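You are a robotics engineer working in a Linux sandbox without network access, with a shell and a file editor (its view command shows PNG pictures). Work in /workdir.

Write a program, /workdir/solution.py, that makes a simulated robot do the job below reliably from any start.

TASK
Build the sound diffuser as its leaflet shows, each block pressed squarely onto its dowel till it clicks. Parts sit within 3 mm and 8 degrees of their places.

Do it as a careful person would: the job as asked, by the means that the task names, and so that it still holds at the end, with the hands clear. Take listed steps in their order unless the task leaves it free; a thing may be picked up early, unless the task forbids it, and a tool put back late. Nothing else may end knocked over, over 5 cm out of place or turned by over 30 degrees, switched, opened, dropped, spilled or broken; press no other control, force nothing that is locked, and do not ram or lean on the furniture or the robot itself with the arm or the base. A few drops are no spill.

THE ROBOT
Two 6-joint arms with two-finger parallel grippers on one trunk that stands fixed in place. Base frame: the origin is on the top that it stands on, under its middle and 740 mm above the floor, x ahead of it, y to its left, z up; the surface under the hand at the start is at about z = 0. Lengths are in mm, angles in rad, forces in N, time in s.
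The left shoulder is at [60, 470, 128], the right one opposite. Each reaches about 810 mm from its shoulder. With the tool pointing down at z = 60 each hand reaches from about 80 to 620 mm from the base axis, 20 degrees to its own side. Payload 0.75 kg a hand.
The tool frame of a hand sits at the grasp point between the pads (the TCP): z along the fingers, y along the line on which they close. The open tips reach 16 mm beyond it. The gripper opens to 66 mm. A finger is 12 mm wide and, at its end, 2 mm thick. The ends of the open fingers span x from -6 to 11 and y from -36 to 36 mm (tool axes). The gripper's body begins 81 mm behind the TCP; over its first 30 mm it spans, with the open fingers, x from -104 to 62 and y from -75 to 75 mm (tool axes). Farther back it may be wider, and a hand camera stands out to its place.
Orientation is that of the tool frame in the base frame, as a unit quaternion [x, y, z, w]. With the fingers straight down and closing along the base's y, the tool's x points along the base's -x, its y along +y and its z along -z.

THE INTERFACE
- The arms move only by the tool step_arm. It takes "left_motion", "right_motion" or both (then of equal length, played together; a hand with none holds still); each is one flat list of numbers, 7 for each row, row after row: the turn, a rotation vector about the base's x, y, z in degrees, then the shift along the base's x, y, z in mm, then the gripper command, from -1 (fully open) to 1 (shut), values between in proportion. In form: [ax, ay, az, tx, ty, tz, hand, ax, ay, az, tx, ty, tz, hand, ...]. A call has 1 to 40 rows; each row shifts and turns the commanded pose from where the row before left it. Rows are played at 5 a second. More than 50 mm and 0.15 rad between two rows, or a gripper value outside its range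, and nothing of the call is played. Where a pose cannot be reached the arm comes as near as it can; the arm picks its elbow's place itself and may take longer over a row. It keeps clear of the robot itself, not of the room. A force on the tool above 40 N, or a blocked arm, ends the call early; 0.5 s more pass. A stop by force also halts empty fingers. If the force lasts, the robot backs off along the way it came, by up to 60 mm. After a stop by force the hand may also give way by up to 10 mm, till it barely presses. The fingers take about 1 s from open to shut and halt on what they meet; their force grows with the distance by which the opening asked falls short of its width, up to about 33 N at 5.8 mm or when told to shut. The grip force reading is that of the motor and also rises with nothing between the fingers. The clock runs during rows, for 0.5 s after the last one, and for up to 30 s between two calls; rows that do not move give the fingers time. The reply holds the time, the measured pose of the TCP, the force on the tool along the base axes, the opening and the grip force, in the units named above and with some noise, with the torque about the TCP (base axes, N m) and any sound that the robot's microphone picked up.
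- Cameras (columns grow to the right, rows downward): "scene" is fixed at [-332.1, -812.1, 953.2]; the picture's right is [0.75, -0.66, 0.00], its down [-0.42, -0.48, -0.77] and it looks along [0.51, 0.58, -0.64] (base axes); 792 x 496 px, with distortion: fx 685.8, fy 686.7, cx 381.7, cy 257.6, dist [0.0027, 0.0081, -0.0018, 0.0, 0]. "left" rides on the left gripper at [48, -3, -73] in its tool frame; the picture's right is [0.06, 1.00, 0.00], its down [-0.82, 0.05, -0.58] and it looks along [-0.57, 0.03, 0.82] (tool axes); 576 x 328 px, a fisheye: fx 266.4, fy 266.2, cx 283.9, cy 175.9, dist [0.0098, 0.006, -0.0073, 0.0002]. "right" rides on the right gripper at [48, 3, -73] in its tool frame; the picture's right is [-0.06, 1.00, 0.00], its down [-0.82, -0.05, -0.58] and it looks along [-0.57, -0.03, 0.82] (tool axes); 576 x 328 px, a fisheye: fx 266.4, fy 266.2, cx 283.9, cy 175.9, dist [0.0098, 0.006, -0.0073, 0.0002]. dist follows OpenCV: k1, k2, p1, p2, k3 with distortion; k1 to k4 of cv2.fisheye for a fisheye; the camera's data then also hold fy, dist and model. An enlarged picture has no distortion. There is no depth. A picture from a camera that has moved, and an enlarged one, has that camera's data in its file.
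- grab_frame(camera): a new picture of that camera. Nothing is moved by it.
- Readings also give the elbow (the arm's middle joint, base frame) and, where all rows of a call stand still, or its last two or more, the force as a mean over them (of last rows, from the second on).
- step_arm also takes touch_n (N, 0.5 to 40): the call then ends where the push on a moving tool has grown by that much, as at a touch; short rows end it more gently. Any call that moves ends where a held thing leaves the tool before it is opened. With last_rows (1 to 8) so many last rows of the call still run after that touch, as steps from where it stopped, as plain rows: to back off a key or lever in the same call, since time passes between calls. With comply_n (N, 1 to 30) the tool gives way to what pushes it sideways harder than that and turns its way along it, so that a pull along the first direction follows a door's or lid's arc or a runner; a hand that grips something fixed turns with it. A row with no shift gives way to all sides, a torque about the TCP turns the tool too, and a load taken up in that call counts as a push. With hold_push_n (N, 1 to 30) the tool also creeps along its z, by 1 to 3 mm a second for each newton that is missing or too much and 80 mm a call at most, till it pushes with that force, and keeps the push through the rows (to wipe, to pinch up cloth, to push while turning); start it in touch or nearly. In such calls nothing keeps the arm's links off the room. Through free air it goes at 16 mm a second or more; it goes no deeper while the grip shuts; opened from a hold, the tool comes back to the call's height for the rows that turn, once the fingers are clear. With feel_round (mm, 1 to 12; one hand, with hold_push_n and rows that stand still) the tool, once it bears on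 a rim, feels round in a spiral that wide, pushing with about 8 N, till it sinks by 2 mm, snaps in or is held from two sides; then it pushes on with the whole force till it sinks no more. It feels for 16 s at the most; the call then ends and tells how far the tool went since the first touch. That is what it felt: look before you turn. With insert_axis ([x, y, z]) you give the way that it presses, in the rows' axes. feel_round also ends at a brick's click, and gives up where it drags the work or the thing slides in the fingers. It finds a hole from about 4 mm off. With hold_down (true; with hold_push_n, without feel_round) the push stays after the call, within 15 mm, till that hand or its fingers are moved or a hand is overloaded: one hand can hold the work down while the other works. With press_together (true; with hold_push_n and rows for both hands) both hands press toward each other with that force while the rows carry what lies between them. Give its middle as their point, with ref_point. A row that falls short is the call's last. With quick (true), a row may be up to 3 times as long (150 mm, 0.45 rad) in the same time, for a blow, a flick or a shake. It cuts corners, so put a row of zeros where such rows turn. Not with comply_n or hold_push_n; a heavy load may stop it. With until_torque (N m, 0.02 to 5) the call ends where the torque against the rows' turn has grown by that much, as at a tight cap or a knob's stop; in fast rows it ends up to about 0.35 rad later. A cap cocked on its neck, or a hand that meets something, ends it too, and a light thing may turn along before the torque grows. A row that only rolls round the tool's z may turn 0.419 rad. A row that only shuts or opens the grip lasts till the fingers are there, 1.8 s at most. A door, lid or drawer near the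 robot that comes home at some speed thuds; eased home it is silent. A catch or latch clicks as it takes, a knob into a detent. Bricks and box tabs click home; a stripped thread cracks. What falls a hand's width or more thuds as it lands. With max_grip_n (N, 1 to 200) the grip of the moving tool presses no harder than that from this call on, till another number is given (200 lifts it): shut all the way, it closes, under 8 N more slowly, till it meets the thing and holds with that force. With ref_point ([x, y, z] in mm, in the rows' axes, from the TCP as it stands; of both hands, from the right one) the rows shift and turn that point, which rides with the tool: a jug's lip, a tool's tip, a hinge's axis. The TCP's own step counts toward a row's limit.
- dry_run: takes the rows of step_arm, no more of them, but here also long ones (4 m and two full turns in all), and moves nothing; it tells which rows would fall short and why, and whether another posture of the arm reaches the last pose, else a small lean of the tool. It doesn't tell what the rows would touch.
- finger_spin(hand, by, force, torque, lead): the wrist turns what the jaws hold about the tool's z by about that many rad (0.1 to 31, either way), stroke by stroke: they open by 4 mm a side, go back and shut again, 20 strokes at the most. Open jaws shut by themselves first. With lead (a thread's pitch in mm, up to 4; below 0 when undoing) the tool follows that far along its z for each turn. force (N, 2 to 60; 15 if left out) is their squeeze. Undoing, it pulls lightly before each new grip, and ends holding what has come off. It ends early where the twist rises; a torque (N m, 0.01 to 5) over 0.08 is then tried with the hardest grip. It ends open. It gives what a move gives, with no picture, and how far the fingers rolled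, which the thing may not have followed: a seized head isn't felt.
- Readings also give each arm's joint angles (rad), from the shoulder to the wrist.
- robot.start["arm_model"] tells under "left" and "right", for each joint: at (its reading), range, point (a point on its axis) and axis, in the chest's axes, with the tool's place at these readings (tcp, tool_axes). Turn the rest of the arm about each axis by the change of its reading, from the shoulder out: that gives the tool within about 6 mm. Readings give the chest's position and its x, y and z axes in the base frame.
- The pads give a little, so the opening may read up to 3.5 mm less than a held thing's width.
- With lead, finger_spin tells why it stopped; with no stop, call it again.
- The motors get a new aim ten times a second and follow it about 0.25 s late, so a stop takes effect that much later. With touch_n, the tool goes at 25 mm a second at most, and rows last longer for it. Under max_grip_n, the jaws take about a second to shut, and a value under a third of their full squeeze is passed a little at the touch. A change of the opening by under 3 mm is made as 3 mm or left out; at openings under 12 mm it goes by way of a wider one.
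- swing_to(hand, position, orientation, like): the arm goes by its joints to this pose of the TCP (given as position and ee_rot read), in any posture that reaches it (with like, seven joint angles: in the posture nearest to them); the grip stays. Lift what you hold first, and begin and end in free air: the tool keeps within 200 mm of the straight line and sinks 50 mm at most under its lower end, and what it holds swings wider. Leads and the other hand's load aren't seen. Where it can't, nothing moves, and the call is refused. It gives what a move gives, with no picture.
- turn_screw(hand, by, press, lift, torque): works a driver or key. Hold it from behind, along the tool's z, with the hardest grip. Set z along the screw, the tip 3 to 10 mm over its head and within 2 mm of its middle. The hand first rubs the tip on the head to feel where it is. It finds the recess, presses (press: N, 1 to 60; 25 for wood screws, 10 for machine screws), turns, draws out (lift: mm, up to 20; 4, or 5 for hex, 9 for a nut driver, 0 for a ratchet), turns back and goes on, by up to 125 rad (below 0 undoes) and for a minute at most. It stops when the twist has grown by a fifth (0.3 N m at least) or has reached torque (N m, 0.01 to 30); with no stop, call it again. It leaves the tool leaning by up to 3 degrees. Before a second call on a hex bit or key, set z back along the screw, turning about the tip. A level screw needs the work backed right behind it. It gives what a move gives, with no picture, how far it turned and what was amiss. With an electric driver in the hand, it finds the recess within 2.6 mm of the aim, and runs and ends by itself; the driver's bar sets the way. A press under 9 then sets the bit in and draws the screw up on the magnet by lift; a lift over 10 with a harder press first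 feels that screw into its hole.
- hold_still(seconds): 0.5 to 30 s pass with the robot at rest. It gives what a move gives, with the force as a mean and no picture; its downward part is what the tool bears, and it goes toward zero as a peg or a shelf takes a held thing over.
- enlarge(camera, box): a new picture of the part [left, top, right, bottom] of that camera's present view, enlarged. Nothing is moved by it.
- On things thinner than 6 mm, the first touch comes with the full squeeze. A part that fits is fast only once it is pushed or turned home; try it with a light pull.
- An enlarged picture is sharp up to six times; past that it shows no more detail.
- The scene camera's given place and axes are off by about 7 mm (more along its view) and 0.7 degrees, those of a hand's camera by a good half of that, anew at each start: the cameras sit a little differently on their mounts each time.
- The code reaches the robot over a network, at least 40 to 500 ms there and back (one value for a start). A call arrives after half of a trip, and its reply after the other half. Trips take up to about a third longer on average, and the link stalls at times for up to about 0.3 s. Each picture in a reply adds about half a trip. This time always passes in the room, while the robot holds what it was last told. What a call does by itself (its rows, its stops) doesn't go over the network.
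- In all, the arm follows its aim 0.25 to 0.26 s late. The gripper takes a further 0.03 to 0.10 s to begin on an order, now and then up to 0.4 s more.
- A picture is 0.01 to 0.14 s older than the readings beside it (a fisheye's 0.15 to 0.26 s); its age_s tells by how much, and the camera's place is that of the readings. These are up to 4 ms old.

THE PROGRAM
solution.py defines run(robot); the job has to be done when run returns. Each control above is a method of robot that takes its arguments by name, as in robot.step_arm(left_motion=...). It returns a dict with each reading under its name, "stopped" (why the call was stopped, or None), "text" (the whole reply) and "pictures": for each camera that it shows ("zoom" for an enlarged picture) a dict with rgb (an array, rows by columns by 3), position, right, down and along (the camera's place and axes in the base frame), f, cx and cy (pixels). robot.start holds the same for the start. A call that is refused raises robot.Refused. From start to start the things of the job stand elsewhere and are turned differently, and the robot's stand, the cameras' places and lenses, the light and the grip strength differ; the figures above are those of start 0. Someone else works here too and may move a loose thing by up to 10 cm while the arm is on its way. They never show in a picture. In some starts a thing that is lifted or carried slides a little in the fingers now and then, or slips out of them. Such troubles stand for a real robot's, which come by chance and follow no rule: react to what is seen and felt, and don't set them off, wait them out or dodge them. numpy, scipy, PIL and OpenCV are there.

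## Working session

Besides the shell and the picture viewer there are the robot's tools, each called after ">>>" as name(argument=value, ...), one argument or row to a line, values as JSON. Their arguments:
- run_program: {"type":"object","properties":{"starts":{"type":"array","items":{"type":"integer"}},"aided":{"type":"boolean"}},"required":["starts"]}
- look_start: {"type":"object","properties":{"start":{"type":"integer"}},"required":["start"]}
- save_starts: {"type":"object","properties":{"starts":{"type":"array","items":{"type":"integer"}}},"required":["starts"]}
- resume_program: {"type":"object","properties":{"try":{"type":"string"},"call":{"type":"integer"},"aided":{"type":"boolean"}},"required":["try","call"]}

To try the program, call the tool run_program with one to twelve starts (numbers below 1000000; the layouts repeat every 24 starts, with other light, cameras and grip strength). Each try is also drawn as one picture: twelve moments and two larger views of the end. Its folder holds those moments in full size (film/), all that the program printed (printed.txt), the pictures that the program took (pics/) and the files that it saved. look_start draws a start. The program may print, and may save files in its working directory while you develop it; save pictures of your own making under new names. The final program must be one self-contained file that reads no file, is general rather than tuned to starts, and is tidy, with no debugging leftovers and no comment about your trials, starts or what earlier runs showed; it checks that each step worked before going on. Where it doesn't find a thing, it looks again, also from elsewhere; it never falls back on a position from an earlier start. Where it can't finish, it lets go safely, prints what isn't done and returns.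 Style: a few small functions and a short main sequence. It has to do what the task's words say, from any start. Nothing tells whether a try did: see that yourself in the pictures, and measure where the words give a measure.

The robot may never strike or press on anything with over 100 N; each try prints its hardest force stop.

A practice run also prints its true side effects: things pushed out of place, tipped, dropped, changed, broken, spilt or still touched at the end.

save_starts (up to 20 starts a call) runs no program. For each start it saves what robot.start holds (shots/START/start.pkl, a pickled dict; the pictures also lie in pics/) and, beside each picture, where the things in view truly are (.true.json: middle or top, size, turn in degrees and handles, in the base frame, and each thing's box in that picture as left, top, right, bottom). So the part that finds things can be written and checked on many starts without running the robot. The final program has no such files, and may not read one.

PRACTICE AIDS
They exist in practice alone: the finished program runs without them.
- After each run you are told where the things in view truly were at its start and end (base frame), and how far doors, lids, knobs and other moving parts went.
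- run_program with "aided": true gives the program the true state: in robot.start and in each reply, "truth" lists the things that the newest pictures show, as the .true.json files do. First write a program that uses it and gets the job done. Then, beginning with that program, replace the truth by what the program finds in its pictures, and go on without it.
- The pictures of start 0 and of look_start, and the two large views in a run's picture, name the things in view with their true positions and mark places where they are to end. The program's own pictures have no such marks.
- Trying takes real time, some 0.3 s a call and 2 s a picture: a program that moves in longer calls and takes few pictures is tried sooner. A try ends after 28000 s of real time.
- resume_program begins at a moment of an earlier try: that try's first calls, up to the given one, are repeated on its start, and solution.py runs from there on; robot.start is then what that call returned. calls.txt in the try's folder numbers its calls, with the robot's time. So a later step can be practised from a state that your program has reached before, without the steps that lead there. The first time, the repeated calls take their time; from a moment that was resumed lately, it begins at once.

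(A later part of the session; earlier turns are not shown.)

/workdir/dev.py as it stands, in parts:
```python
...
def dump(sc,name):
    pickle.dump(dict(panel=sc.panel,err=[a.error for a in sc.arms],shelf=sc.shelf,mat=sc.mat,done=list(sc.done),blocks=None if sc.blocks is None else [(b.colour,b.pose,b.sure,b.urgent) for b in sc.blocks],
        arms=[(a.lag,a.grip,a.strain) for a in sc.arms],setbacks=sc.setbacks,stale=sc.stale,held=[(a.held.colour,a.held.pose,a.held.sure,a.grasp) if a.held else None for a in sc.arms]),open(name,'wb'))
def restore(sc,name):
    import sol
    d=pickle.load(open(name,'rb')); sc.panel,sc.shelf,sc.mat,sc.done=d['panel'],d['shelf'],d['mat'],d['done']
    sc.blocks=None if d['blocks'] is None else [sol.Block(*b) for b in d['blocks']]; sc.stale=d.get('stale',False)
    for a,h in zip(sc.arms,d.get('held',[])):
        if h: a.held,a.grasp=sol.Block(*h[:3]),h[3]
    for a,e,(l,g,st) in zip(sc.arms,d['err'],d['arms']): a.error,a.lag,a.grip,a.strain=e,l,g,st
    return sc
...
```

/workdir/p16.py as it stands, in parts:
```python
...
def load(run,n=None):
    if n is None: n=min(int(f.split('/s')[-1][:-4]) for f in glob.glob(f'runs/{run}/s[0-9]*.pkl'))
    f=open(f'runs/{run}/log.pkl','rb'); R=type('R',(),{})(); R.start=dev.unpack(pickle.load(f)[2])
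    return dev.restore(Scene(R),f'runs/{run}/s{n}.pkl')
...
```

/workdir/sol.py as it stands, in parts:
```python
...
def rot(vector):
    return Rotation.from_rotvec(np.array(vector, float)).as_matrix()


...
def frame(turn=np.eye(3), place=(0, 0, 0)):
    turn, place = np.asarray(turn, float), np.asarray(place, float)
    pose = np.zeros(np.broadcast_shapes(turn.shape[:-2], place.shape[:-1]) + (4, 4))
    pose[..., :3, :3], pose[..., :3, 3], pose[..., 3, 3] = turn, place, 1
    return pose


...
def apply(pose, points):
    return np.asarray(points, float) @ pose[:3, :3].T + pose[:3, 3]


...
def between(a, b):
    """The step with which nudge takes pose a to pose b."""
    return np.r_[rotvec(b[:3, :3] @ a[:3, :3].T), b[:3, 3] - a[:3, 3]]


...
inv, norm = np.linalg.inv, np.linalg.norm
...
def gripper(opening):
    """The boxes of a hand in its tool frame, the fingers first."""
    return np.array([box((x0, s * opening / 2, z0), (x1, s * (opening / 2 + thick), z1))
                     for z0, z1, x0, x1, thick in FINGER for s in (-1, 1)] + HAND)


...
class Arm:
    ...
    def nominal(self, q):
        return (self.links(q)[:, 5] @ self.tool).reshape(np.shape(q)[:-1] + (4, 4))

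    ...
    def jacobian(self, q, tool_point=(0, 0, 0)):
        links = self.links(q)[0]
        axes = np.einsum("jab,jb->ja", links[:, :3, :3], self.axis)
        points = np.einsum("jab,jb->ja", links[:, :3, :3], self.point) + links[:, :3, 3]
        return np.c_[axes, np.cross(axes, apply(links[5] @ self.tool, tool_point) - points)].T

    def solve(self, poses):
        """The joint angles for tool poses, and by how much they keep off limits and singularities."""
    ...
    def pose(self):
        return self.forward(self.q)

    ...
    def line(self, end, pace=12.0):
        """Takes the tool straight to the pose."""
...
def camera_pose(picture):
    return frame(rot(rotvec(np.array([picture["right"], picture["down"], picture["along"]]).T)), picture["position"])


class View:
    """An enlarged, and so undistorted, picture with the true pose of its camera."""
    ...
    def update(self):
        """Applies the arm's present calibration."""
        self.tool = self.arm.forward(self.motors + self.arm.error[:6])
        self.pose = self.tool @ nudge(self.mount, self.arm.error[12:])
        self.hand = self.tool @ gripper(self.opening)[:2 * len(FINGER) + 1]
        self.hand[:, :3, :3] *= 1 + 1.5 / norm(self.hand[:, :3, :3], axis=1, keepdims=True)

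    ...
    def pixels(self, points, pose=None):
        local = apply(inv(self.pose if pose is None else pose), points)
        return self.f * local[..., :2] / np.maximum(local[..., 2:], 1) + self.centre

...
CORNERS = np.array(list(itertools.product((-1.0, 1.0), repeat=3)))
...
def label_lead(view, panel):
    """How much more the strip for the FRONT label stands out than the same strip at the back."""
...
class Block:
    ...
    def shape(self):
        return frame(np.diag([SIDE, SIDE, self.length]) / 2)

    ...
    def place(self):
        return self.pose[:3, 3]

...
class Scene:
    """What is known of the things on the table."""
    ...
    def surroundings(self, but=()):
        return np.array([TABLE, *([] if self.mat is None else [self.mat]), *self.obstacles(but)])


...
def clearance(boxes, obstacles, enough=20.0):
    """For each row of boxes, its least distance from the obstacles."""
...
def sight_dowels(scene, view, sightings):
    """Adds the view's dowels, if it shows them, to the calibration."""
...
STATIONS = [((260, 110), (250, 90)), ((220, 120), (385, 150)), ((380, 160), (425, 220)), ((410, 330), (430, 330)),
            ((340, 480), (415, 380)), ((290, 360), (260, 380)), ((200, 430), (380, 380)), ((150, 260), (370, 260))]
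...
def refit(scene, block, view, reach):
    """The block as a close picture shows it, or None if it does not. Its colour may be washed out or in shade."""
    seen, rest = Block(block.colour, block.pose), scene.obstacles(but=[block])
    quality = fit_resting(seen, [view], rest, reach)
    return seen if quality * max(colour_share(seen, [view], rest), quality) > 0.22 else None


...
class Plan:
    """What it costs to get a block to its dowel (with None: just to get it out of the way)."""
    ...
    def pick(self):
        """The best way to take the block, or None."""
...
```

>>> run_program(
  starts=[52,53,57,58,69,65,48,70,73,78],
  aided=false,
)

```text
start 52: the program ran to its end; ended at 1924 s after 1338 calls; force stops 0; side effects: none; picture: runs/027_start52/film.png
truly, at the start (base frame, mm): diffuser panel middle [420.0, 90.0, 23.0], turned 93.0 degrees; red diffuser block middle [431.0, 360.0, 54.0], turned -99.0 degrees; yellow diffuser block middle [466.0, -360.0, 30.0], turned 93.0 degrees; black diffuser block middle [425.0, 474.0, 31.0], turned 72.0 degrees; white diffuser block middle [183.0, 254.0, 24.0], turned 118.0 degrees; teal diffuser block middle [286.0, -260.0, 31.0], turned 165.0 degrees; white diffuser block middle [247.0, 464.0, 24.0], turned -41.0 degrees; black diffuser block middle [424.0, -99.0, 31.0], turned -7.0 degrees; teal diffuser block middle [367.0, 404.0, 31.0], turned 70.0 degrees; red diffuser block middle [441.0, -210.0, 54.0], turned -97.0 degrees; yellow diffuser block middle [363.0, -291.0, 34.0], turned -81.0 degrees; teal diffuser block middle [442.0, -290.0, 44.0], turned -86.0 degrees; white diffuser block middle [280.0, 277.0, 24.0], turned -125.0 degrees; yellow diffuser block middle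 [280.0, -133.0, 34.0], turned -96.0 degrees; black diffuser block middle [453.0, 297.0, 31.0], turned -7.0 degrees; red diffuser block middle [365.0, 314.0, 31.0], turned 48.0 degrees
truly, at the end (base frame, mm): diffuser panel middle [421.0, 92.0, 23.0], turned 92.0 degrees; red diffuser block middle [370.0, -2.0, 72.0], turned -178.0 degrees; yellow diffuser block middle [411.0, 183.0, 51.0], turned -89.0 degrees; black diffuser block middle [459.0, 139.0, 80.0], turned 2.0 degrees; white diffuser block middle [366.0, 136.0, 42.0], turned 2.0 degrees; teal diffuser block middle [414.0, 91.0, 61.0], turned 91.0 degrees; white diffuser block middle [460.0, 47.0, 40.0], turned 92.0 degrees; black diffuser block middle [368.0, 90.0, 82.0], turned 1.0 degrees; teal diffuser block middle [365.0, 182.0, 62.0], turned -88.0 degrees; red diffuser block middle [457.0, 185.0, 71.0], turned -179.0 degrees; yellow diffuser block middle [369.0, 44.0, 52.0], turned 91.0 degrees; teal diffuser block middle [462.0, 1.0, 60.0], turned -89.0 degrees; white diffuser block middle [416.0, -1.0, 41.0], turned -178.0 degrees; yellow diffuser block middle [459.0, 93.0, 50.0], turned 2.0 degrees; black diffuser block middle [415.0, 45.0, 81.0], turned -89.0 degrees; red diffuser block middle [413.0, 137.0, 71.0], turned 2.0 degrees
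Setback: the right arm stopped in row 7 (right hand): the held thing left the tool; the commanded pose is now the measured one
Setback: the right arm stopped in row 7 (right hand): the held thing left the tool; the commanded pose is now the measured one
15 of 15 blocks have clicked home.

start 53: the program ran to its end; ended at 1847 s after 1201 calls; force stops 0; side effects: none; picture: runs/027_start53/film.png
truly, at the start (base frame, mm): diffuser panel middle [416.0, -57.0, 25.0], turned -175.0 degrees; red diffuser block middle [324.0, 337.0, 31.0], turned -120.0 degrees; yellow diffuser block middle [358.0, -326.0, 34.0], turned -156.0 degrees; black diffuser block middle [478.0, 344.0, 64.0], turned -88.0 degrees; white diffuser block middle [248.0, 102.0, 24.0], turned -6.0 degrees; teal diffuser block middle [410.0, -227.0, 44.0], turned -98.0 degrees; white diffuser block middle [508.0, 217.0, 24.0], turned 6.0 degrees; black diffuser block middle [490.0, -225.0, 64.0], turned -87.0 degrees; teal diffuser block middle [335.0, 251.0, 31.0], turned -110.0 degrees; red diffuser block middle [423.0, -400.0, 31.0], turned -47.0 degrees; yellow diffuser block middle [342.0, -409.0, 34.0], turned 112.0 degrees; teal diffuser block middle [505.0, -370.0, 31.0], turned -22.0 degrees; white diffuser block middle [239.0, 192.0, 24.0], turned 166.0 degrees; yellow diffuser block middle [327.0, -244.0, 34.0], turned -98.0 degrees; black diffuser block middle [445.0, 246.0, 31.0], turned 79.0 degrees; red diffuser block middle [415.0, 151.0, 31.0], turned 119.0 degrees
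truly, at the end (base frame, mm): diffuser panel middle [409.0, -57.0, 25.0], turned -174.0 degrees; red diffuser block middle [314.0, -29.0, 72.0], turned 96.0 degrees; yellow diffuser block middle [461.0, -106.0, 52.0], turned 6.0 degrees; black diffuser block middle [359.0, -24.0, 82.0], turned 97.0 degrees; white diffuser block middle [502.0, -56.0, 42.0], turned -85.0 degrees; teal diffuser block middle [497.0, -10.0, 62.0], turned -85.0 degrees; white diffuser block middle [369.0, -116.0, 42.0], turned 96.0 degrees; black diffuser block middle [456.0, -61.0, 82.0], turned -84.0 degrees; teal diffuser block middle [410.0, -65.0, 62.0], turned -84.0 degrees; red diffuser block middle [506.0, -102.0, 72.0], turned -172.0 degrees; yellow diffuser block middle [319.0, -75.0, 52.0], turned 97.0 degrees; teal diffuser block middle [323.0, -121.0, 62.0], turned -84.0 degrees; white diffuser block middle [451.0, -15.0, 42.0], turned 6.0 degrees; yellow diffuser block middle [405.0, -20.0, 52.0], turned -173.0 degrees; black diffuser block middle [415.0, -111.0, 82.0], turned 6.0 degrees; red diffuser block middle [364.0, -70.0, 72.0], turned -84.0 degrees
Setback: the right arm stopped in row 6 (right hand): the held thing left the tool; the commanded pose is now the measured one
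15 of 15 blocks have clicked home.

start 57: the program ran to its end; ended at 1639 s after 1114 calls; force stops 0; side effects: none; picture: runs/027_start57/film.png
truly, at the start (base frame, mm): diffuser panel middle [362.0, -11.0, 25.0], turned 171.0 degrees; red diffuser block middle [499.0, 410.0, 27.0], turned 90.0 degrees; yellow diffuser block middle [316.0, -387.0, 34.0], turned -162.0 degrees; black diffuser block middle [382.0, 370.0, 31.0], turned 96.0 degrees; white diffuser block middle [315.0, 175.0, 24.0], turned -94.0 degrees; teal diffuser block middle [383.0, -199.0, 31.0], turned 71.0 degrees; white diffuser block middle [473.0, 263.0, 24.0], turned -60.0 degrees; black diffuser block middle [508.0, -325.0, 31.0], turned -15.0 degrees; teal diffuser block middle [275.0, 334.0, 31.0], turned -28.0 degrees; red diffuser block middle [392.0, -319.0, 31.0], turned 16.0 degrees; yellow diffuser block middle [414.0, -413.0, 34.0], turned 72.0 degrees; teal diffuser block middle [501.0, -426.0, 31.0], turned -6.0 degrees; white diffuser block middle [246.0, 168.0, 24.0], turned 173.0 degrees; yellow diffuser block middle [315.0, -235.0, 34.0], turned -97.0 degrees; black diffuser block middle [475.0, 175.0, 64.0], turned -81.0 degrees; red diffuser block middle [394.0, 230.0, 31.0], turned 153.0 degrees
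truly, at the end (base frame, mm): diffuser panel middle [362.0, -13.0, 25.0], turned 171.0 degrees; red diffuser block middle [278.0, 40.0, 72.0], turned -9.0 degrees; yellow diffuser block middle [270.0, -6.0, 52.0], turned 171.0 degrees; black diffuser block middle [323.0, 32.0, 82.0], turned -10.0 degrees; white diffuser block middle [414.0, 17.0, 42.0], turned 81.0 degrees; teal diffuser block middle [459.0, 9.0, 62.0], turned -99.0 degrees; white diffuser block middle [308.0, -59.0, 42.0], turned -9.0 degrees; black diffuser block middle [353.0, -66.0, 82.0], turned -99.0 degrees; teal diffuser block middle [263.0, -51.0, 62.0], turned -10.0 degrees; red diffuser block middle [316.0, -13.0, 72.0], turned -10.0 degrees; yellow diffuser block middle [368.0, 24.0, 52.0], turned -100.0 degrees; teal diffuser block middle [361.0, -21.0, 62.0], turned -99.0 degrees; white diffuser block middle [452.0, -36.0, 42.0], turned 172.0 degrees; yellow diffuser block middle [399.0, -74.0, 52.0], turned -10.0 degrees; black diffuser block middle [406.0, -28.0, 82.0], turned -99.0 degrees; red diffuser block middle [444.0, -81.0, 72.0], turned 81.0 degrees
15 of 15 blocks have clicked home.

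start 58: the program ran to its end; ended at 1832 s after 1281 calls; force stops 0; side effects: none; picture: runs/027_start58/film.png
truly, at the start (base frame, mm): diffuser panel middle [362.0, 65.0, 25.0], turned 11.0 degrees; red diffuser block middle [459.0, 378.0, 31.0], turned -57.0 degrees; yellow diffuser block middle [370.0, -199.0, 34.0], turned 180.0 degrees; black diffuser block middle [443.0, 497.0, 31.0], turned 110.0 degrees; white diffuser block middle [201.0, 392.0, 24.0], turned 177.0 degrees; teal diffuser block middle [288.0, -248.0, 31.0], turned 152.0 degrees; white diffuser block middle [338.0, 488.0, 24.0], turned -97.0 degrees; black diffuser block middle [437.0, -124.0, 64.0], turned -87.0 degrees; teal diffuser block middle [358.0, 373.0, 31.0], turned -105.0 degrees; red diffuser block middle [459.0, -266.0, 31.0], turned 20.0 degrees; yellow diffuser block middle [387.0, -267.0, 34.0], turned 110.0 degrees; teal diffuser block middle [265.0, -315.0, 31.0], turned -144.0 degrees; white diffuser block middle [229.0, 308.0, 24.0], turned -21.0 degrees; yellow diffuser block middle [290.0, -176.0, 34.0], turned 92.0 degrees; black diffuser block middle [431.0, 286.0, 64.0], turned -80.0 degrees; red diffuser block middle [347.0, 234.0, 31.0], turned -1.0 degrees
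truly, at the end (base frame, mm): diffuser panel middle [362.0, 66.0, 25.0], turned 11.0 degrees; red diffuser block middle [405.0, 82.0, 72.0], turned -169.0 degrees; yellow diffuser block middle [369.0, 28.0, 52.0], turned 101.0 degrees; black diffuser block middle [351.0, 119.0, 82.0], turned 101.0 degrees; white diffuser block middle [270.0, 56.0, 42.0], turned 101.0 degrees; teal diffuser block middle [278.0, 11.0, 62.0], turned 11.0 degrees; white diffuser block middle [324.0, 20.0, 42.0], turned -169.0 degrees; black diffuser block middle [315.0, 65.0, 82.0], turned 12.0 degrees; teal diffuser block middle [442.0, 136.0, 62.0], turned 101.0 degrees; red diffuser block middle [261.0, 102.0, 72.0], turned -79.0 degrees; yellow diffuser block middle [306.0, 110.0, 52.0], turned -79.0 degrees; teal diffuser block middle [360.0, 74.0, 62.0], turned 11.0 degrees; white diffuser block middle [397.0, 127.0, 42.0], turned 101.0 degrees; yellow diffuser block middle [450.0, 91.0, 52.0], turned -170.0 degrees; black diffuser block middle [414.0, 37.0, 82.0], turned -79.0 degrees; red diffuser block middle [459.0, 46.0, 72.0], turned -79.0 degrees
Setback: the fingers met something at the yellow block
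Setback: the teal block is no longer where it was
15 of 15 blocks have clicked home.

start 69: the program ran to its end; ended at 2406 s after 1508 calls; force stops 0; side effects: none; picture: runs/027_start69/film.png
truly, at the start (base frame, mm): diffuser panel middle [367.0, 18.0, 25.0], turned -89.0 degrees; red diffuser block middle [381.0, 323.0, 31.0], turned -4.0 degrees; yellow diffuser block middle [498.0, 35.0, 34.0], turned -1.0 degrees; black diffuser block middle [289.0, 395.0, 31.0], turned 120.0 degrees; white diffuser block middle [290.0, 223.0, 24.0], turned 5.0 degrees; teal diffuser block middle [319.0, -308.0, 31.0], turned 147.0 degrees; white diffuser block middle [384.0, 384.0, 24.0], turned -82.0 degrees; black diffuser block middle [401.0, -216.0, 31.0], turned -144.0 degrees; teal diffuser block middle [449.0, 373.0, 31.0], turned 7.0 degrees; red diffuser block middle [497.0, -298.0, 31.0], turned -64.0 degrees; yellow diffuser block middle [505.0, -197.0, 34.0], turned 26.0 degrees; teal diffuser block middle [457.0, -385.0, 31.0], turned -85.0 degrees; white diffuser block middle [300.0, 319.0, 24.0], turned 69.0 degrees; yellow diffuser block middle [323.0, -188.0, 34.0], turned 123.0 degrees; black diffuser block middle [486.0, 209.0, 31.0], turned -21.0 degrees; red diffuser block middle [363.0, 217.0, 31.0], turned 38.0 degrees
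truly, at the end (base frame, mm): diffuser panel middle [364.0, 21.0, 25.0], turned -91.0 degrees; red diffuser block middle [419.0, 112.0, 72.0], turned 89.0 degrees; yellow diffuser block middle [371.0, -71.0, 52.0], turned 0.0 degrees; black diffuser block middle [325.0, -25.0, 82.0], turned 179.0 degrees; white diffuser block middle [417.0, -26.0, 42.0], turned -91.0 degrees; teal diffuser block middle [372.0, 21.0, 62.0], turned -90.0 degrees; white diffuser block middle [373.0, 113.0, 42.0], turned -91.0 degrees; black diffuser block middle [372.0, 67.0, 82.0], turned 90.0 degrees; teal diffuser block middle [417.0, -72.0, 62.0], turned -1.0 degrees; red diffuser block middle [325.0, -71.0, 72.0], turned -91.0 degrees; yellow diffuser block middle [326.0, 21.0, 52.0], turned 90.0 degrees; teal diffuser block middle [327.0, 113.0, 62.0], turned -92.0 degrees; white diffuser block middle [326.0, 67.0, 42.0], turned 179.0 degrees; yellow diffuser block middle [418.0, 66.0, 52.0], turned 0.0 degrees; black diffuser block middle [418.0, 20.0, 82.0], turned 89.0 degrees; red diffuser block middle [371.0, -25.0, 72.0], turned 180.0 degrees
Setback: the left arm stopped in row 6 (left hand): the held thing left the tool; the commanded pose is now the measured one
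Setback: no yellow block is in sight and in reach
Setback: the right arm stopped in row 6 (right hand): the held thing left the tool; the commanded pose is now the measured one
Setback: the fingers met something at the black block
15 of 15 blocks have clicked home.

start 65: the program ran to its end; ended at 1768 s after 1235 calls; force stops 0; side effects: none; picture: runs/027_start65/film.png
truly, at the start (base frame, mm): diffuser panel middle [375.0, -80.0, 25.0], turned -90.0 degrees; red diffuser block middle [496.0, 196.0, 31.0], turned 8.0 degrees; yellow diffuser block middle [447.0, -444.0, 34.0], turned 178.0 degrees; black diffuser block middle [499.0, 328.0, 31.0], turned 51.0 degrees; white diffuser block middle [263.0, 139.0, 24.0], turned 1.0 degrees; teal diffuser block middle [442.0, -280.0, 31.0], turned 42.0 degrees; white diffuser block middle [404.0, 217.0, 24.0], turned -140.0 degrees; black diffuser block middle [510.0, -77.0, 31.0], turned -12.0 degrees; teal diffuser block middle [305.0, 330.0, 31.0], turned 116.0 degrees; red diffuser block middle [484.0, -377.0, 31.0], turned -65.0 degrees; yellow diffuser block middle [318.0, -418.0, 34.0], turned -136.0 degrees; teal diffuser block middle [330.0, -490.0, 31.0], turned -46.0 degrees; white diffuser block middle [281.0, 231.0, 24.0], turned 144.0 degrees; yellow diffuser block middle [344.0, -262.0, 34.0], turned 176.0 degrees; black diffuser block middle [479.0, 104.0, 31.0], turned 75.0 degrees; red diffuser block middle [385.0, 99.0, 31.0], turned -13.0 degrees
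truly, at the end (base frame, mm): diffuser panel middle [375.0, -81.0, 25.0], turned -90.0 degrees; red diffuser block middle [337.0, -173.0, 72.0], turned 91.0 degrees; yellow diffuser block middle [383.0, -173.0, 52.0], turned 180.0 degrees; black diffuser block middle [429.0, -81.0, 82.0], turned 0.0 degrees; white diffuser block middle [337.0, -35.0, 42.0], turned -89.0 degrees; teal diffuser block middle [429.0, -173.0, 62.0], turned 0.0 degrees; white diffuser block middle [383.0, 11.0, 42.0], turned 180.0 degrees; black diffuser block middle [383.0, -35.0, 82.0], turned 1.0 degrees; teal diffuser block middle [337.0, 11.0, 62.0], turned 0.0 degrees; red diffuser block middle [383.0, -127.0, 72.0], turned -90.0 degrees; yellow diffuser block middle [429.0, -35.0, 52.0], turned 0.0 degrees; teal diffuser block middle [383.0, -81.0, 62.0], turned 0.0 degrees; white diffuser block middle [429.0, -127.0, 42.0], turned -179.0 degrees; yellow diffuser block middle [337.0, -81.0, 52.0], turned 180.0 degrees; black diffuser block middle [337.0, -127.0, 82.0], turned 90.0 degrees; red diffuser block middle [429.0, 11.0, 72.0], turned 0.0 degrees
Setback: the fingers missed the white block
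15 of 15 blocks have clicked home.

start 48: the program ran to its end; ended at 1716 s after 1172 calls; force stops 0; side effects: none; picture: runs/027_start48/film.png
truly, at the start (base frame, mm): diffuser panel middle [382.0, -97.0, 25.0], turned 26.0 degrees; red diffuser block middle [468.0, 210.0, 31.0], turned 141.0 degrees; yellow diffuser block middle [320.0, -351.0, 34.0], turned 121.0 degrees; black diffuser block middle [490.0, 101.0, 31.0], turned 44.0 degrees; white diffuser block middle [257.0, 159.0, 24.0], turned 94.0 degrees; teal diffuser block middle [397.0, -282.0, 44.0], turned -99.0 degrees; white diffuser block middle [356.0, 299.0, 24.0], turned 11.0 degrees; black diffuser block middle [477.0, -283.0, 64.0], turned -88.0 degrees; teal diffuser block middle [262.0, 278.0, 31.0], turned 130.0 degrees; red diffuser block middle [502.0, -357.0, 31.0], turned -3.0 degrees; yellow diffuser block middle [381.0, -463.0, 34.0], turned 97.0 degrees; teal diffuser block middle [423.0, -364.0, 31.0], turned 106.0 degrees; white diffuser block middle [320.0, 208.0, 24.0], turned -92.0 degrees; yellow diffuser block middle [317.0, -282.0, 34.0], turned -97.0 degrees; black diffuser block middle [398.0, 101.0, 31.0], turned 140.0 degrees; red diffuser block middle [386.0, 187.0, 31.0], turned -58.0 degrees
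truly, at the end (base frame, mm): diffuser panel middle [380.0, -97.0, 25.0], turned 25.0 degrees; red diffuser block middle [418.0, -70.0, 72.0], turned 25.0 degrees; yellow diffuser block middle [315.0, -68.0, 52.0], turned -65.0 degrees; black diffuser block middle [335.0, -110.0, 82.0], turned -65.0 degrees; white diffuser block middle [398.0, -29.0, 42.0], turned 25.0 degrees; teal diffuser block middle [439.0, -9.0, 62.0], turned 27.0 degrees; white diffuser block middle [354.0, -152.0, 42.0], turned 116.0 degrees; black diffuser block middle [437.0, -112.0, 82.0], turned 115.0 degrees; teal diffuser block middle [376.0, -90.0, 62.0], turned -65.0 degrees; red diffuser block middle [273.0, -88.0, 72.0], turned 26.0 degrees; teal diffuser block middle [313.0, -171.0, 62.0], turned -154.0 degrees; white diffuser block middle [293.0, -130.0, 42.0], turned 115.0 degrees; yellow diffuser block middle [396.0, -132.0, 52.0], turned 25.0 degrees; black diffuser block middle [356.0, -49.0, 82.0], turned -154.0 degrees; red diffuser block middle [479.0, -92.0, 72.0], turned 25.0 degrees; pink polishing cloth middle [312.0, 486.0, 18.0], its own corners [[302.0, 598.0, 1.0], [319.0, 504.0, 1.0], [401.0, 428.0, 1.0], [214.0, 471.0, 1.0]], 32% lying open
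Setback: the white block is no longer where it was
15 of 15 blocks have clicked home.

start 70: the program ran to its end; ended at 2002 s after 1167 calls; force stops 0; side effects: none; picture: runs/027_start70/film.png
truly, at the start (base frame, mm): diffuser panel middle [351.0, -61.0, 25.0], turned 158.0 degrees; red diffuser block middle [475.0, 228.0, 54.0], turned -100.0 degrees; yellow diffuser block middle [392.0, -341.0, 34.0], turned -84.0 degrees; black diffuser block middle [424.0, 330.0, 31.0], turned 10.0 degrees; white diffuser block middle [234.0, 134.0, 24.0], turned -82.0 degrees; teal diffuser block middle [316.0, -337.0, 31.0], turned -164.0 degrees; white diffuser block middle [276.0, 321.0, 24.0], turned 52.0 degrees; black diffuser block middle [472.0, -262.0, 64.0], turned -88.0 degrees; teal diffuser block middle [402.0, 260.0, 31.0], turned 89.0 degrees; red diffuser block middle [472.0, -342.0, 54.0], turned -98.0 degrees; yellow diffuser block middle [336.0, -445.0, 34.0], turned 15.0 degrees; teal diffuser block middle [442.0, -469.0, 31.0], turned -98.0 degrees; white diffuser block middle [240.0, 237.0, 24.0], turned -103.0 degrees; yellow diffuser block middle [324.0, -246.0, 34.0], turned -75.0 degrees; black diffuser block middle [502.0, 129.0, 31.0], turned 37.0 degrees; red diffuser block middle [395.0, 149.0, 54.0], turned -86.0 degrees
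truly, at the end (base frame, mm): diffuser panel middle [351.0, -60.0, 25.0], turned 158.0 degrees; red diffuser block middle [416.0, -145.0, 72.0], turned 68.0 degrees; yellow diffuser block middle [373.0, -128.0, 52.0], turned -113.0 degrees; black diffuser block middle [168.0, 43.0, 55.0], turned 61.0 degrees; white diffuser block middle [408.0, -43.0, 42.0], turned 158.0 degrees; white diffuser block middle [434.0, -103.0, 42.0], turned 68.0 degrees; black diffuser block middle [323.0, -8.0, 82.0], turned 68.0 degrees; teal diffuser block middle [246.0, -75.0, 62.0], turned 158.0 degrees; red diffuser block middle [306.0, -50.0, 72.0], turned 158.0 degrees; yellow diffuser block middle [263.0, -33.0, 52.0], turned -22.0 degrees; teal diffuser block middle [451.0, -60.0, 62.0], turned -113.0 degrees; white diffuser block middle [288.0, -93.0, 42.0], turned 157.0 degrees; yellow diffuser block middle [366.0, -25.0, 52.0], turned -22.0 degrees; black diffuser block middle [503.0, 129.0, 31.0], turned 43.0 degrees; red diffuser block middle [281.0, 10.0, 72.0], turned 68.0 degrees; pink polishing cloth middle [312.0, 486.0, 18.0], its own corners [[302.0, 598.0, 1.0], [319.0, 504.0, 1.0], [401.0, 428.0, 1.0], [214.0, 471.0, 1.0]], 32% lying open
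Setback: something is in the way under the black block
Setback: no black block is in sight and in reach
Setback: no black block is in sight and in reach
Setback: no black block is in sight and in reach
Setback: no black block is in sight and in reach
Setback: no black block is in sight and in reach
Setback: no black block is in sight and in reach
Setback: no black block is in sight and in reach
Giving up: the black block for row 2, place 2 will not go home
Not done: the black block for row 1, place 3 is not on its dowel.
Not done: the black block for row 2, place 2 is not on its dowel.
13 of 15 blocks have clicked home.

start 73: the program ran to its end; ended at 2019 s after 1338 calls; force stops 0; side effects: none; picture: runs/027_start73/film.png
truly, at the start (base frame, mm): diffuser panel middle [348.0, -138.0, 25.0], turned 176.0 degrees; red diffuser block middle [505.0, 224.0, 31.0], turned -27.0 degrees; yellow diffuser block middle [370.0, -409.0, 34.0], turned -75.0 degrees; black diffuser block middle [466.0, 326.0, 31.0], turned 119.0 degrees; white diffuser block middle [297.0, 144.0, 24.0], turned -94.0 degrees; teal diffuser block middle [398.0, -331.0, 31.0], turned 93.0 degrees; white diffuser block middle [378.0, 211.0, 24.0], turned -80.0 degrees; black diffuser block middle [510.0, -292.0, 31.0], turned 11.0 degrees; teal diffuser block middle [325.0, 304.0, 31.0], turned -119.0 degrees; red diffuser block middle [485.0, -372.0, 31.0], turned 90.0 degrees; yellow diffuser block middle [446.0, -442.0, 34.0], turned 179.0 degrees; teal diffuser block middle [315.0, -510.0, 29.0], turned -90.0 degrees; white diffuser block middle [223.0, 82.0, 24.0], turned -28.0 degrees; yellow diffuser block middle [315.0, -285.0, 34.0], turned -97.0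 degrees; black diffuser block middle [481.0, 112.0, 31.0], turned 47.0 degrees; red diffuser block middle [455.0, 26.0, 31.0], turned -26.0 degrees
truly, at the end (base frame, mm): diffuser panel middle [348.0, -138.0, 25.0], turned 176.0 degrees; red diffuser block middle [301.0, -143.0, 72.0], turned -94.0 degrees; yellow diffuser block middle [390.0, -195.0, 52.0], turned -3.0 degrees; black diffuser block middle [393.0, -149.0, 82.0], turned 176.0 degrees; white diffuser block middle [439.0, -153.0, 42.0], turned -94.0 degrees; teal diffuser block middle [347.0, -146.0, 62.0], turned 86.0 degrees; white diffuser block middle [298.0, -189.0, 42.0], turned 176.0 degrees; black diffuser block middle [524.0, -293.0, 29.0], turned 0.0 degrees; teal diffuser block middle [442.0, -107.0, 62.0], turned -4.0 degrees; red diffuser block middle [436.0, -198.0, 72.0], turned -3.0 degrees; yellow diffuser block middle [255.0, -140.0, 52.0], turned 176.0 degrees; teal diffuser block middle [252.0, -186.0, 62.0], turned -94.0 degrees; white diffuser block middle [396.0, -104.0, 42.0], turned 87.0 degrees; yellow diffuser block middle [350.0, -100.0, 52.0], turned 176.0 degrees; black diffuser block middle [305.0, -97.0, 82.0], turned 86.0 degrees; red diffuser block middle [259.0, -94.0, 72.0], turned 176.0 degrees
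Setback: the fingers met something at the black block
Setback: no black block is in sight and in reach
Setback: no black block is in sight and in reach
Setback: no black block is in sight and in reach
Setback: no black block is in sight and in reach
Setback: no black block is in sight and in reach
Setback: no black block is in sight and in reach
Setback: no black block is in sight and in reach
Giving up: the black block for row 1, place 3 will not go home
Not done: the black block for row 1, place 3 is not on its dowel.
14 of 15 blocks have clicked home.

start 78: the program ran to its end; ended at 1742 s after 1184 calls; force stops 0; side effects: none; picture: runs/027_start78/film.png
truly, at the start (base frame, mm): diffuser panel middle [366.0, -4.0, 25.0], turned -88.0 degrees; red diffuser block middle [455.0, 320.0, 31.0], turned -116.0 degrees; yellow diffuser block middle [398.0, -288.0, 34.0], turned -82.0 degrees; black diffuser block middle [267.0, 363.0, 31.0], turned -28.0 degrees; white diffuser block middle [211.0, 251.0, 24.0], turned 162.0 degrees; teal diffuser block middle [462.0, -288.0, 31.0], turned 175.0 degrees; white diffuser block middle [368.0, 344.0, 24.0], turned 18.0 degrees; black diffuser block middle [474.0, -204.0, 64.0], turned -86.0 degrees; teal diffuser block middle [464.0, 209.0, 31.0], turned 107.0 degrees; red diffuser block middle [496.0, -364.0, 31.0], turned -72.0 degrees; yellow diffuser block middle [376.0, -358.0, 34.0], turned -39.0 degrees; teal diffuser block middle [501.0, -90.0, 31.0], turned -12.0 degrees; white diffuser block middle [308.0, 244.0, 24.0], turned -76.0 degrees; yellow diffuser block middle [315.0, -230.0, 34.0], turned -70.0 degrees; black diffuser block middle [461.0, 414.0, 31.0], turned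 75.0 degrees; red diffuser block middle [385.0, 171.0, 31.0], turned -175.0 degrees
truly, at the end (base frame, mm): diffuser panel middle [366.0, -4.0, 25.0], turned -87.0 degrees; red diffuser block middle [332.0, -97.0, 72.0], turned -177.0 degrees; yellow diffuser block middle [378.0, -95.0, 52.0], turned 93.0 degrees; black diffuser block middle [330.0, -51.0, 82.0], turned 93.0 degrees; white diffuser block middle [370.0, 89.0, 42.0], turned -177.0 degrees; teal diffuser block middle [424.0, -93.0, 62.0], turned 2.0 degrees; white diffuser block middle [422.0, -47.0, 42.0], turned 92.0 degrees; black diffuser block middle [420.0, -1.0, 82.0], turned 3.0 degrees; teal diffuser block middle [324.0, 87.0, 62.0], turned 93.0 degrees; red diffuser block middle [376.0, -49.0, 72.0], turned -87.0 degrees; yellow diffuser block middle [328.0, -5.0, 52.0], turned 3.0 degrees; teal diffuser block middle [374.0, -3.0, 62.0], turned -88.0 degrees; white diffuser block middle [326.0, 41.0, 42.0], turned 92.0 degrees; yellow diffuser block middle [418.0, 45.0, 52.0], turned -87.0 degrees; black diffuser block middle [372.0, 43.0, 82.0], turned 2.0 degrees; red diffuser block middle [416.0, 91.0, 72.0], turned 3.0 degrees
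15 of 15 blocks have clicked home.
```

```bash
cd /workdir
ls runs/027_start70 runs/027_start70/pics | head -20; ls runs/027_start70/pics | wc -l; cat runs/027_start70/printed.txt | head; tail -3 runs/027_start70/calls.txt; f=$(ls runs/027_start70/pics/*.json | tail -1); cat $f; cmp sol.py solution.py
```

```text
runs/027_start70:
calls.txt
film
film.png
pics
printed.txt
solution.py

runs/027_start70/pics:
000_left.json
000_left.png
000_right.json
000_right.png
000_scene.json
000_scene.png
003_zoom.json
003_zoom.png
006_zoom.json
006_zoom.png
008_zoom.json
502
Setback: something is in the way under the black block
Setback: no black block is in sight and in reach
Setback: no black block is in sight and in reach
Setback: no black block is in sight and in reach
Setback: no black block is in sight and in reach
Setback: no black block is in sight and in reach
Setback: no black block is in sight and in reach
Setback: no black block is in sight and in reach
Giving up: the black block for row 2, place 2 will not go home
Not done: the black block for row 1, place 3 is not on its dowel.
1165 1979.9 s enlarge
1166 2001.1 s step_arm
1167 2002.3 s step_arm
{"position": [289.8, -363.0, 381.9], "right": [0.0229, 0.9996, -0.0151], "down": [0.9251, -0.0154, 0.3794], "along": [0.379, -0.0227, -0.9251], "f": 345.3, "cx": 279.0, "cy": 425.9, "age_s": 0.247}
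```

View /workdir/runs/027_start70/film.png

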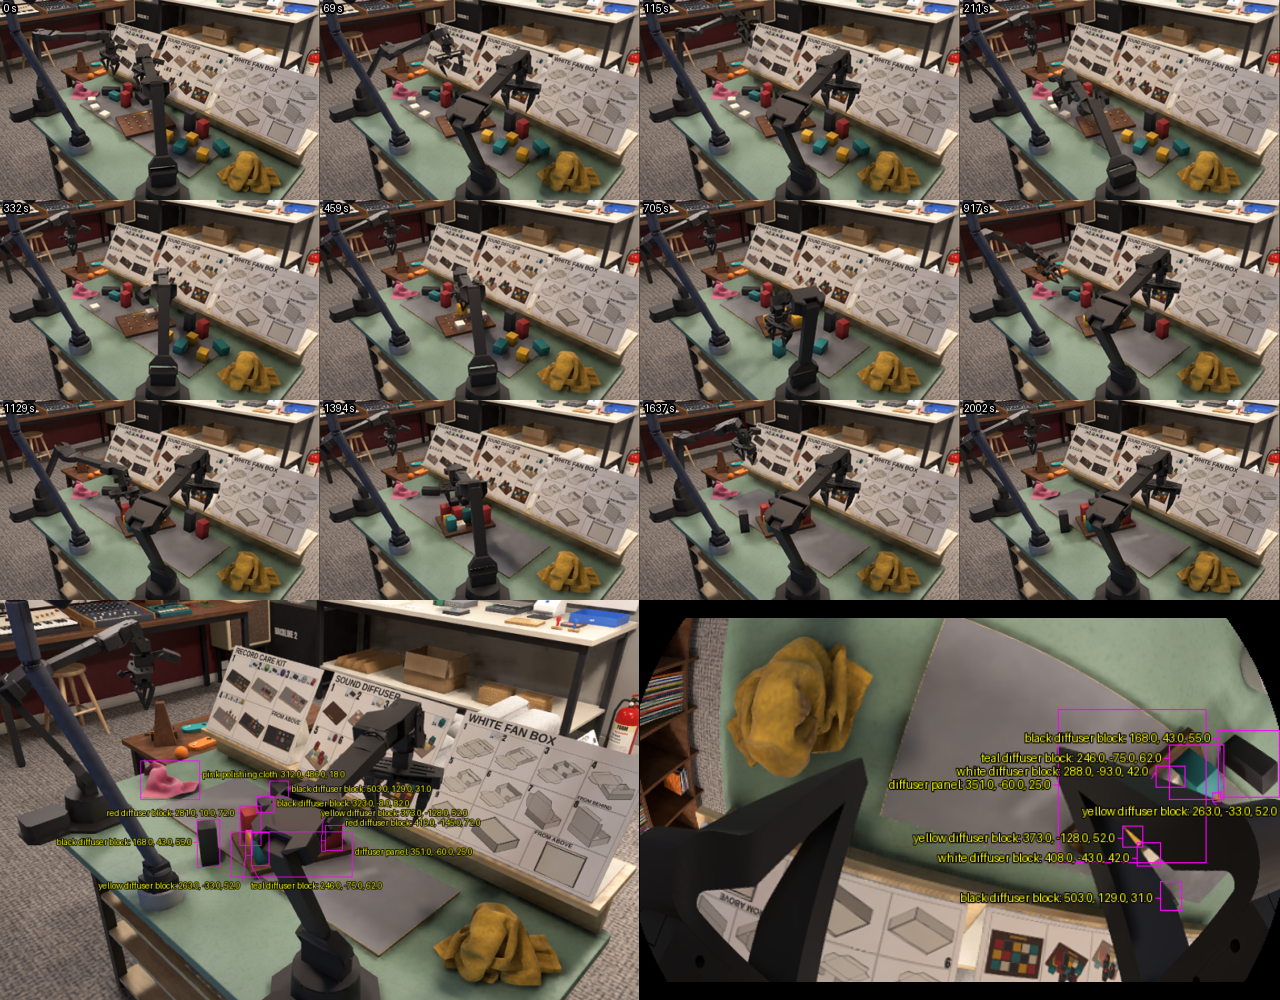

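>>> save_starts(
  starts=[70,73],
)

```text
shots/70: start.pkl, pics/000_scene.true.json, pics/000_right.true.json, pics/000_left.true.json
shots/73: start.pkl, pics/000_scene.true.json, pics/000_right.true.json, pics/000_left.true.json
```

```bash
cd /workdir; for s in 70 73; do echo == $s; awk '{printf "%s", ($4=="enlarge")?"E":"."; if(NR%100==0) printf " %d\n",NR}' runs/027_start$s/calls.txt; echo; done; ls runs/027_start70/pics | grep png | head -30 | tr '\n' ' '; head -3 runs/027_start70/calls.txt
```

```text
== 70
..E.E.E.E..E.E.E.E.E.E.E..E.E.E.E..E.E.E.E.E.E..E.E.E.E.E.E.E.E..E.E.E.E.E.E.E.E.E..E.........E.EE.. 100
.................E.E.........E.E.................E.........E.EE.........................E.E......... 200
E.EE......................E..E.........E.EE..................E..E.........E.EE...................... 300
.E..E.........E.EE........................E...E.........E.E.............E.........E.E.............E. 400
........E.EE...........................E..E.........E.E..............E.........E.E..............E... 500
......E.EE..............................E.E..E.........E..E..............E.........E.E.............. 600
...E.........E.EE.......................E.E.........E.EE........................E..E.........E.EE... 700
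..................................E..E.........E..E................E.........E.EE................... 800
........E..E.........E.EE...............................E.E.........E.E..............E.........E.E.. 900
...........E.E...............E.E.E.E.E.E.E.E..E.E.E.E.E.E.E.E..E.E.E.E.E.E.E.E..E.E.E.E.E.E.E.E..E.E 1000
.E.E.E.E.E.E..E.E.E.E.E.E.E.E..E.E.E.E.E.E.E.E..E.E.E.E.E.E.E.E..E.E.E.E.E.E.E.E..E.E.E.E.E.E.E.E..E 1100
.E.E.E.E.E.E.E..E.E.E.E.E.E.E.E..E.E.E.E.E.E.E.E..E.E.E.E.E.E.E.E..
== 73
..E.E.E.E.E..E.E.E.E.E.E..E.E.E.E..E.E.E.E.E.E..E.E.E.E.E.E.E.E..E.E.E.E.E.E.E.E.E..E.........E.EE.. 100
...............E..E..........E.EE.......................E.E.........E.E..................E.......... 200
E.EE................E..E.........E.EE........................E..E.........E.EE...................... 300
E..E.........E.EE.............................................E.E..........E.E.................E.... 400
.....E.EE.............................E..E.........E.E.............E..........E.EE.................. 500
........E..E.........E.E...............E.........E.E................E.........E.EE.................. 600
..........E..E.........E.E............E..........E.EE...............................E..E.........E.E 700
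................E..........E.E................E.........E..EE..............................E..E..... 800
....E.E.................E.........E..EE.............................................E.E.........E.E. 900
................E.........E..EE..............................................E..E..........E..E..... 1000
..........E..........E.E..................E.........E.EE.............................E..E........... 1100
E.E.E.E.E.E.E.E..E.E.E.E.E.E.E.E..E.E.E.E.E.E.E.E..E.E.E.E.E.E.E.E..E.E.E.E.E.E.E.E..E.E.E.E.E.E.E.E 1200
..E.E.E.E.E.E.E.E..E.E.E.E.E.E.E.E..E.E.E.E.E.E.E.E..E.E.E.E.E.E.E.E..E.E.E.E.E.E.E.E..E.E.E.E.E.E.E 1300
.E..E.E.E.E.E.E.E.E..E.E.E.E.E.E.E.E..
000_left.png 000_right.png 000_scene.png 003_zoom.png 006_zoom.png 008_zoom.png 011_zoom.png 015_zoom.png 018_zoom.png 020_zoom.png 023_zoom.png 025_zoom.png 028_zoom.png 030_zoom.png 034_zoom.png 037_zoom.png 039_zoom.png 042_zoom.png 047_zoom.png 049_zoom.png 052_zoom.png 055_zoom.png 058_zoom.png 060_zoom.png 064_zoom.png 066_zoom.png 069_zoom.png 071_zoom.png 073_zoom.png 076_zoom.png 1 2.7 s step_arm
2 4.4 s step_arm
3 4.7 s enlarge
```

```bash
cd /workdir; cat > recon.py <<'EOF'
"""Rebuilds views and calibration of a run that has no log, from its saved pictures."""
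import sys,glob,json,pickle,os; sys.path.insert(0,'/workdir')
import numpy as np,cv2,sol; from sol import *
np.set_printoptions(suppress=True,linewidth=250,precision=1)
class Recon:
    def __init__(s,run):
        n=run.split('start')[1]; R=type('R',(),{})(); R.start=pickle.load(open(f'shots/{n}/start.pkl','rb')); s.sc=Scene(R); s.run=run
        s.files=sorted(glob.glob(f'runs/{run}/pics/*_zoom.png'),key=lambda f:int(os.path.basename(f).split('_')[0]))
        s.calls=[int(l.split()[0]) for l in open(f'runs/{run}/calls.txt') if 'enlarge' in l]
        assert len(s.files)==len(s.calls),(len(s.files),len(s.calls))
    def pic(s,call):
        f=s.files[s.calls.index(call)]; p=json.load(open(f[:-3]+'json')); p['rgb']=cv2.imread(f)[...,::-1]; return p
    def view(s,call,side,opening=66):
        arm=s.sc.arms[side=='l']; p=s.pic(call); e=arm.error; arm.error=np.zeros(18)
        T=camera_pose(p)@inv(arm.mount); q=arm.solve(T)[0]
        for _ in range(3): q=q+np.linalg.lstsq(arm.jacobian(q),between(arm.nominal(q),T),rcond=None)[0]
        arm.motors,arm.opening,arm.error=q,opening,e
        return View(p,arm)
    def learn(s):
        sc=s.sc; S=[]
        for i,c in enumerate(s.calls[:21]): sight_dowels(sc,s.view(c,'r' if i<11 else 'l'),S)
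        for v,_,_ in S: v.update()
        if sum(label_lead(v,sc.panel) for v,_,_ in S)<0: sc.panel=sc.panel@frame(rot(Z*np.pi))
        s.survey(s.calls[21]); return len(S)
    def survey(s,first):
        i=s.calls.index(first); V=[s.view(c,'r' if k<8 else 'l') for k,c in enumerate(s.calls[i:i+16])]
        sol.overview=lambda sc,st:V if st is STATIONS else []
        survey(s.sc); return V
EOF
cat > /tmp/a.py <<'EOF'
import sys; sys.path.insert(0,'/workdir')
from recon import *; import dev
for run,left in (('027_start70',[2,6]),('027_start73',[2])):
    r=Recon(run); print(r.learn(),r.sc.panel[:3,3],len(r.sc.blocks),r.sc.shelf[:3,3],r.sc.mat[:3,3]); dev.dump(r.sc,f'runs/{run}/s0.pkl')
    print([(b.colour,b.place) for b in r.sc.blocks if b.colour=='black'])
    r.sc.done=[d for d in range(15) if d not in left]; r.sc.blocks=[]
    r.survey(r.calls[-16]); print([(b.colour,b.place,b.pose[2,:3]) for b in r.sc.blocks]); dev.dump(r.sc,f'runs/{run}/s1.pkl')
EOF
time python3 /tmp/a.py
```

```text
21 [349.1 -71.4  39.4] 15 [542.   -4.7  85. ] [365.5 -59.2   4.5]
[('black', array([429.9, 326.2,  30.5])), ('black', array([506.4, 124. ,  29.4])), ('black', array([ 471.3, -265.9,   63.8]))]
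[('black', array([506.2, 124.3,  29.2]), array([-1.,  0.,  0.])), ('black', array([463.5, 135.4,  29.9]), array([-1.,  0.,  0.]))]
21 [ 351.8 -143.8   39.6] 15 [544.    4.7  85. ] [368.7 -76.8   4.5]
[('black', array([483.6, 113.8,  30.1])), ('black', array([ 515.3, -289.7,   30.4])), ('black', array([467.2, 328.8,  31.4]))]
[('black', array([ 529.5, -290.9,   27.9]), array([-1. ,  0.3, -0. ]))]
real	0m54.080s
user	0m52.316s
sys	0m0.800s
```

```bash
cd /workdir; cat draw.py | head -30; cat > /tmp/a.py <<'EOF'
import sys; sys.path.insert(0,'/workdir')
from recon import *; import dev
def wire(im,v,b,c):
    P=v.pixels(apply(b.solid,CORNERS))
    for i in range(8):
        for k in (1,2,4):
            if not i&k: cv2.line(im,tuple(int(x) for x in P[i]),tuple(int(x) for x in P[i|k]),c,1)
def im(v,bs):
    x=np.ascontiguousarray(v.rgb.clip(0,255).astype('u1')[...,::-1])
    for b in bs: wire(x,v,b,(0,255,255))
    return cv2.resize(x,(440,int(440*x.shape[0]/x.shape[1])))[:440] if x.shape[0]>=x.shape[1] else np.pad(cv2.resize(x,(440,int(440*x.shape[0]/x.shape[1]))),((0,440-int(440*x.shape[0]/x.shape[1])),(0,0),(0,0)))
r=Recon('027_start70'); dev.restore(r.sc,'runs/027_start70/s1.pkl'); C=r.calls[-16:]
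A=[im(r.view(C[k],'l'),r.sc.blocks) for k in (8,9,10)]
r=Recon('027_start73'); sc=dev.restore(r.sc,'runs/027_start73/s0.pkl'); b=[b for b in sc.blocks if b.colour=='black' and b.place[1]<0][0]
i=r.calls.index(1101); print(r.calls[i-3:i+1])
v=r.view(r.calls[i-1],'r',56); print('hover',v.tool[:3,3],v.tool[:3,:3].T.round(2).tolist())
B=[im(r.view(r.calls[i-2],'r'),[b]),im(v,[b]),im(r.view(r.calls[i+3],'r'),[b])]
cv2.imwrite('/tmp/o.png',np.vstack([np.hstack(A),np.hstack(B)]))
sc.blocks=[b]; sc.done=[d for d in range(15) if d!=2]; print(b.place,b.pose[:3,:3].T.round(2).tolist())
print(refit(sc,b,v,7).place)
for flip in (0,1):
    b.sure=True; b.pose=b.pose@frame(rot(X*np.pi)); m=Plan(sc,b,2).pick(); G=(m.tool@gripper(m.opening))[None]
    print(m.arm.side,'%.1f'%m.cost,m.opening,m.tool[:3,3],m.hover,m.tool[:3,:3].T.round(2).tolist(),'room %.1f own %.1f'%(clearance(G,sc.surroundings(but=[b]))[0],clearance(G,[b.solid])[0]))
EOF
python3 /tmp/a.py
```

```text
import cv2,numpy as np,itertools
import sol
def wire(im,view,shape,col=(0,255,0),s=1):
    C=sol.apply(shape,sol.CORNERS)
    for i,j in itertools.combinations(range(8),2):
        if np.abs(sol.CORNERS[i]-sol.CORNERS[j]).sum()==2:
            L=sol.apply(sol.inv(view.pose),C[[i,j]])
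            if L[:,2].min()<5: continue
            p=np.clip((view.pixels(C[[i,j]])+.5)*s-.5,-1e4,1e4); cv2.line(im,tuple((p[0]*16).astype(int).tolist()),tuple((p[1]*16).astype(int).tolist()),col,1,cv2.LINE_AA,4)
def img(view,g=.7,s=1):
    im=np.ascontiguousarray((255*(view.rgb[...,::-1]/255)**g).astype('u1'))
    return im if s==1 else cv2.resize(im,None,fx=s,fy=s,interpolation=cv2.INTER_AREA if s<1 else cv2.INTER_CUBIC)
def dots(im,view,P,col=(0,255,0),s=1):
    for p in view.pixels(P): cv2.circle(im,tuple(int(round(x*s)) for x in np.clip(p,-1e4,1e4)),1,col,-1)
def sheet(ims,n,path='/tmp/a.png'):
    h=max(i.shape[0] for i in ims); w=max(i.shape[1] for i in ims)
    ims=[cv2.copyMakeBorder(i,0,h-i.shape[0],0,w-i.shape[1],0) for i in ims]
    while len(ims)%n: ims.append(ims[0]*0)
    cv2.imwrite(path,np.vstack([np.hstack(ims[i:i+n]) for i in range(0,len(ims),n)]))
def plan(sc,extra=(),s=.75):
    im=np.full((int(520*s),int(1200*s),3),235,'u1'); px=lambda P:np.int32(np.c_[(600-P[:,1])*s,(620-P[:,0])*s]*16)
    COL=dict(white=(255,255,255),yellow=(0,200,240),teal=(150,150,0),red=(40,40,220),black=(40,40,40))
    def poly(shape,c,fill=True):
        h=cv2.convexHull(px(sol.apply(shape,sol.CORNERS)))
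        if fill: cv2.fillConvexPoly(im,h,c,cv2.LINE_AA,4)
        cv2.polylines(im,[h],True,(0,0,0) if fill else c,1,cv2.LINE_AA,4)
    poly(sc.mat,(190,190,190)); poly(sc.panel@sol.BOARD,(80,110,160))
    for d in range(15): poly(sc.panel@sol.Block(sol.COLOURS[d],sol.seat(d)).solid,COL[sol.COLOURS[d]],d in sc.done)
    for b in sc.blocks:
        poly(b.solid,COL[b.colour]); p=px(sol.apply(b.pose,[[0,0,-b.length/2]]))[0]//16; cv2.circle(im,tuple(p.tolist()),2,(255,0,255),-1)
[1056, 1086, 1089, 1101]
hover [ 492.8 -331.4  104.4] [[0.07, 0.86, 0.5], [0.93, -0.24, 0.28], [0.37, 0.44, -0.82]]
[ 515.3 -289.7   30.4] [[0.01, -0.0, -1.0], [-1.0, 0.1, -0.01], [0.1, 1.0, -0.0]]
[ 515.7 -288.6   30.2]
right 5.6 60.0 [ 507.1 -337.5   46.5] [-15.9   4.2  57.7] [[0.08, 0.86, 0.5], [0.93, -0.25, 0.27], [0.36, 0.44, -0.82]] room 3.1 own 3.3
right 7.0 58.0 [ 507.5 -333.    48.4] [-18.    3.3  57.1] [[0.09, 0.96, 0.26], [0.94, -0.17, 0.31], [0.34, 0.21, -0.92]] room 2.5 own 2.8
```

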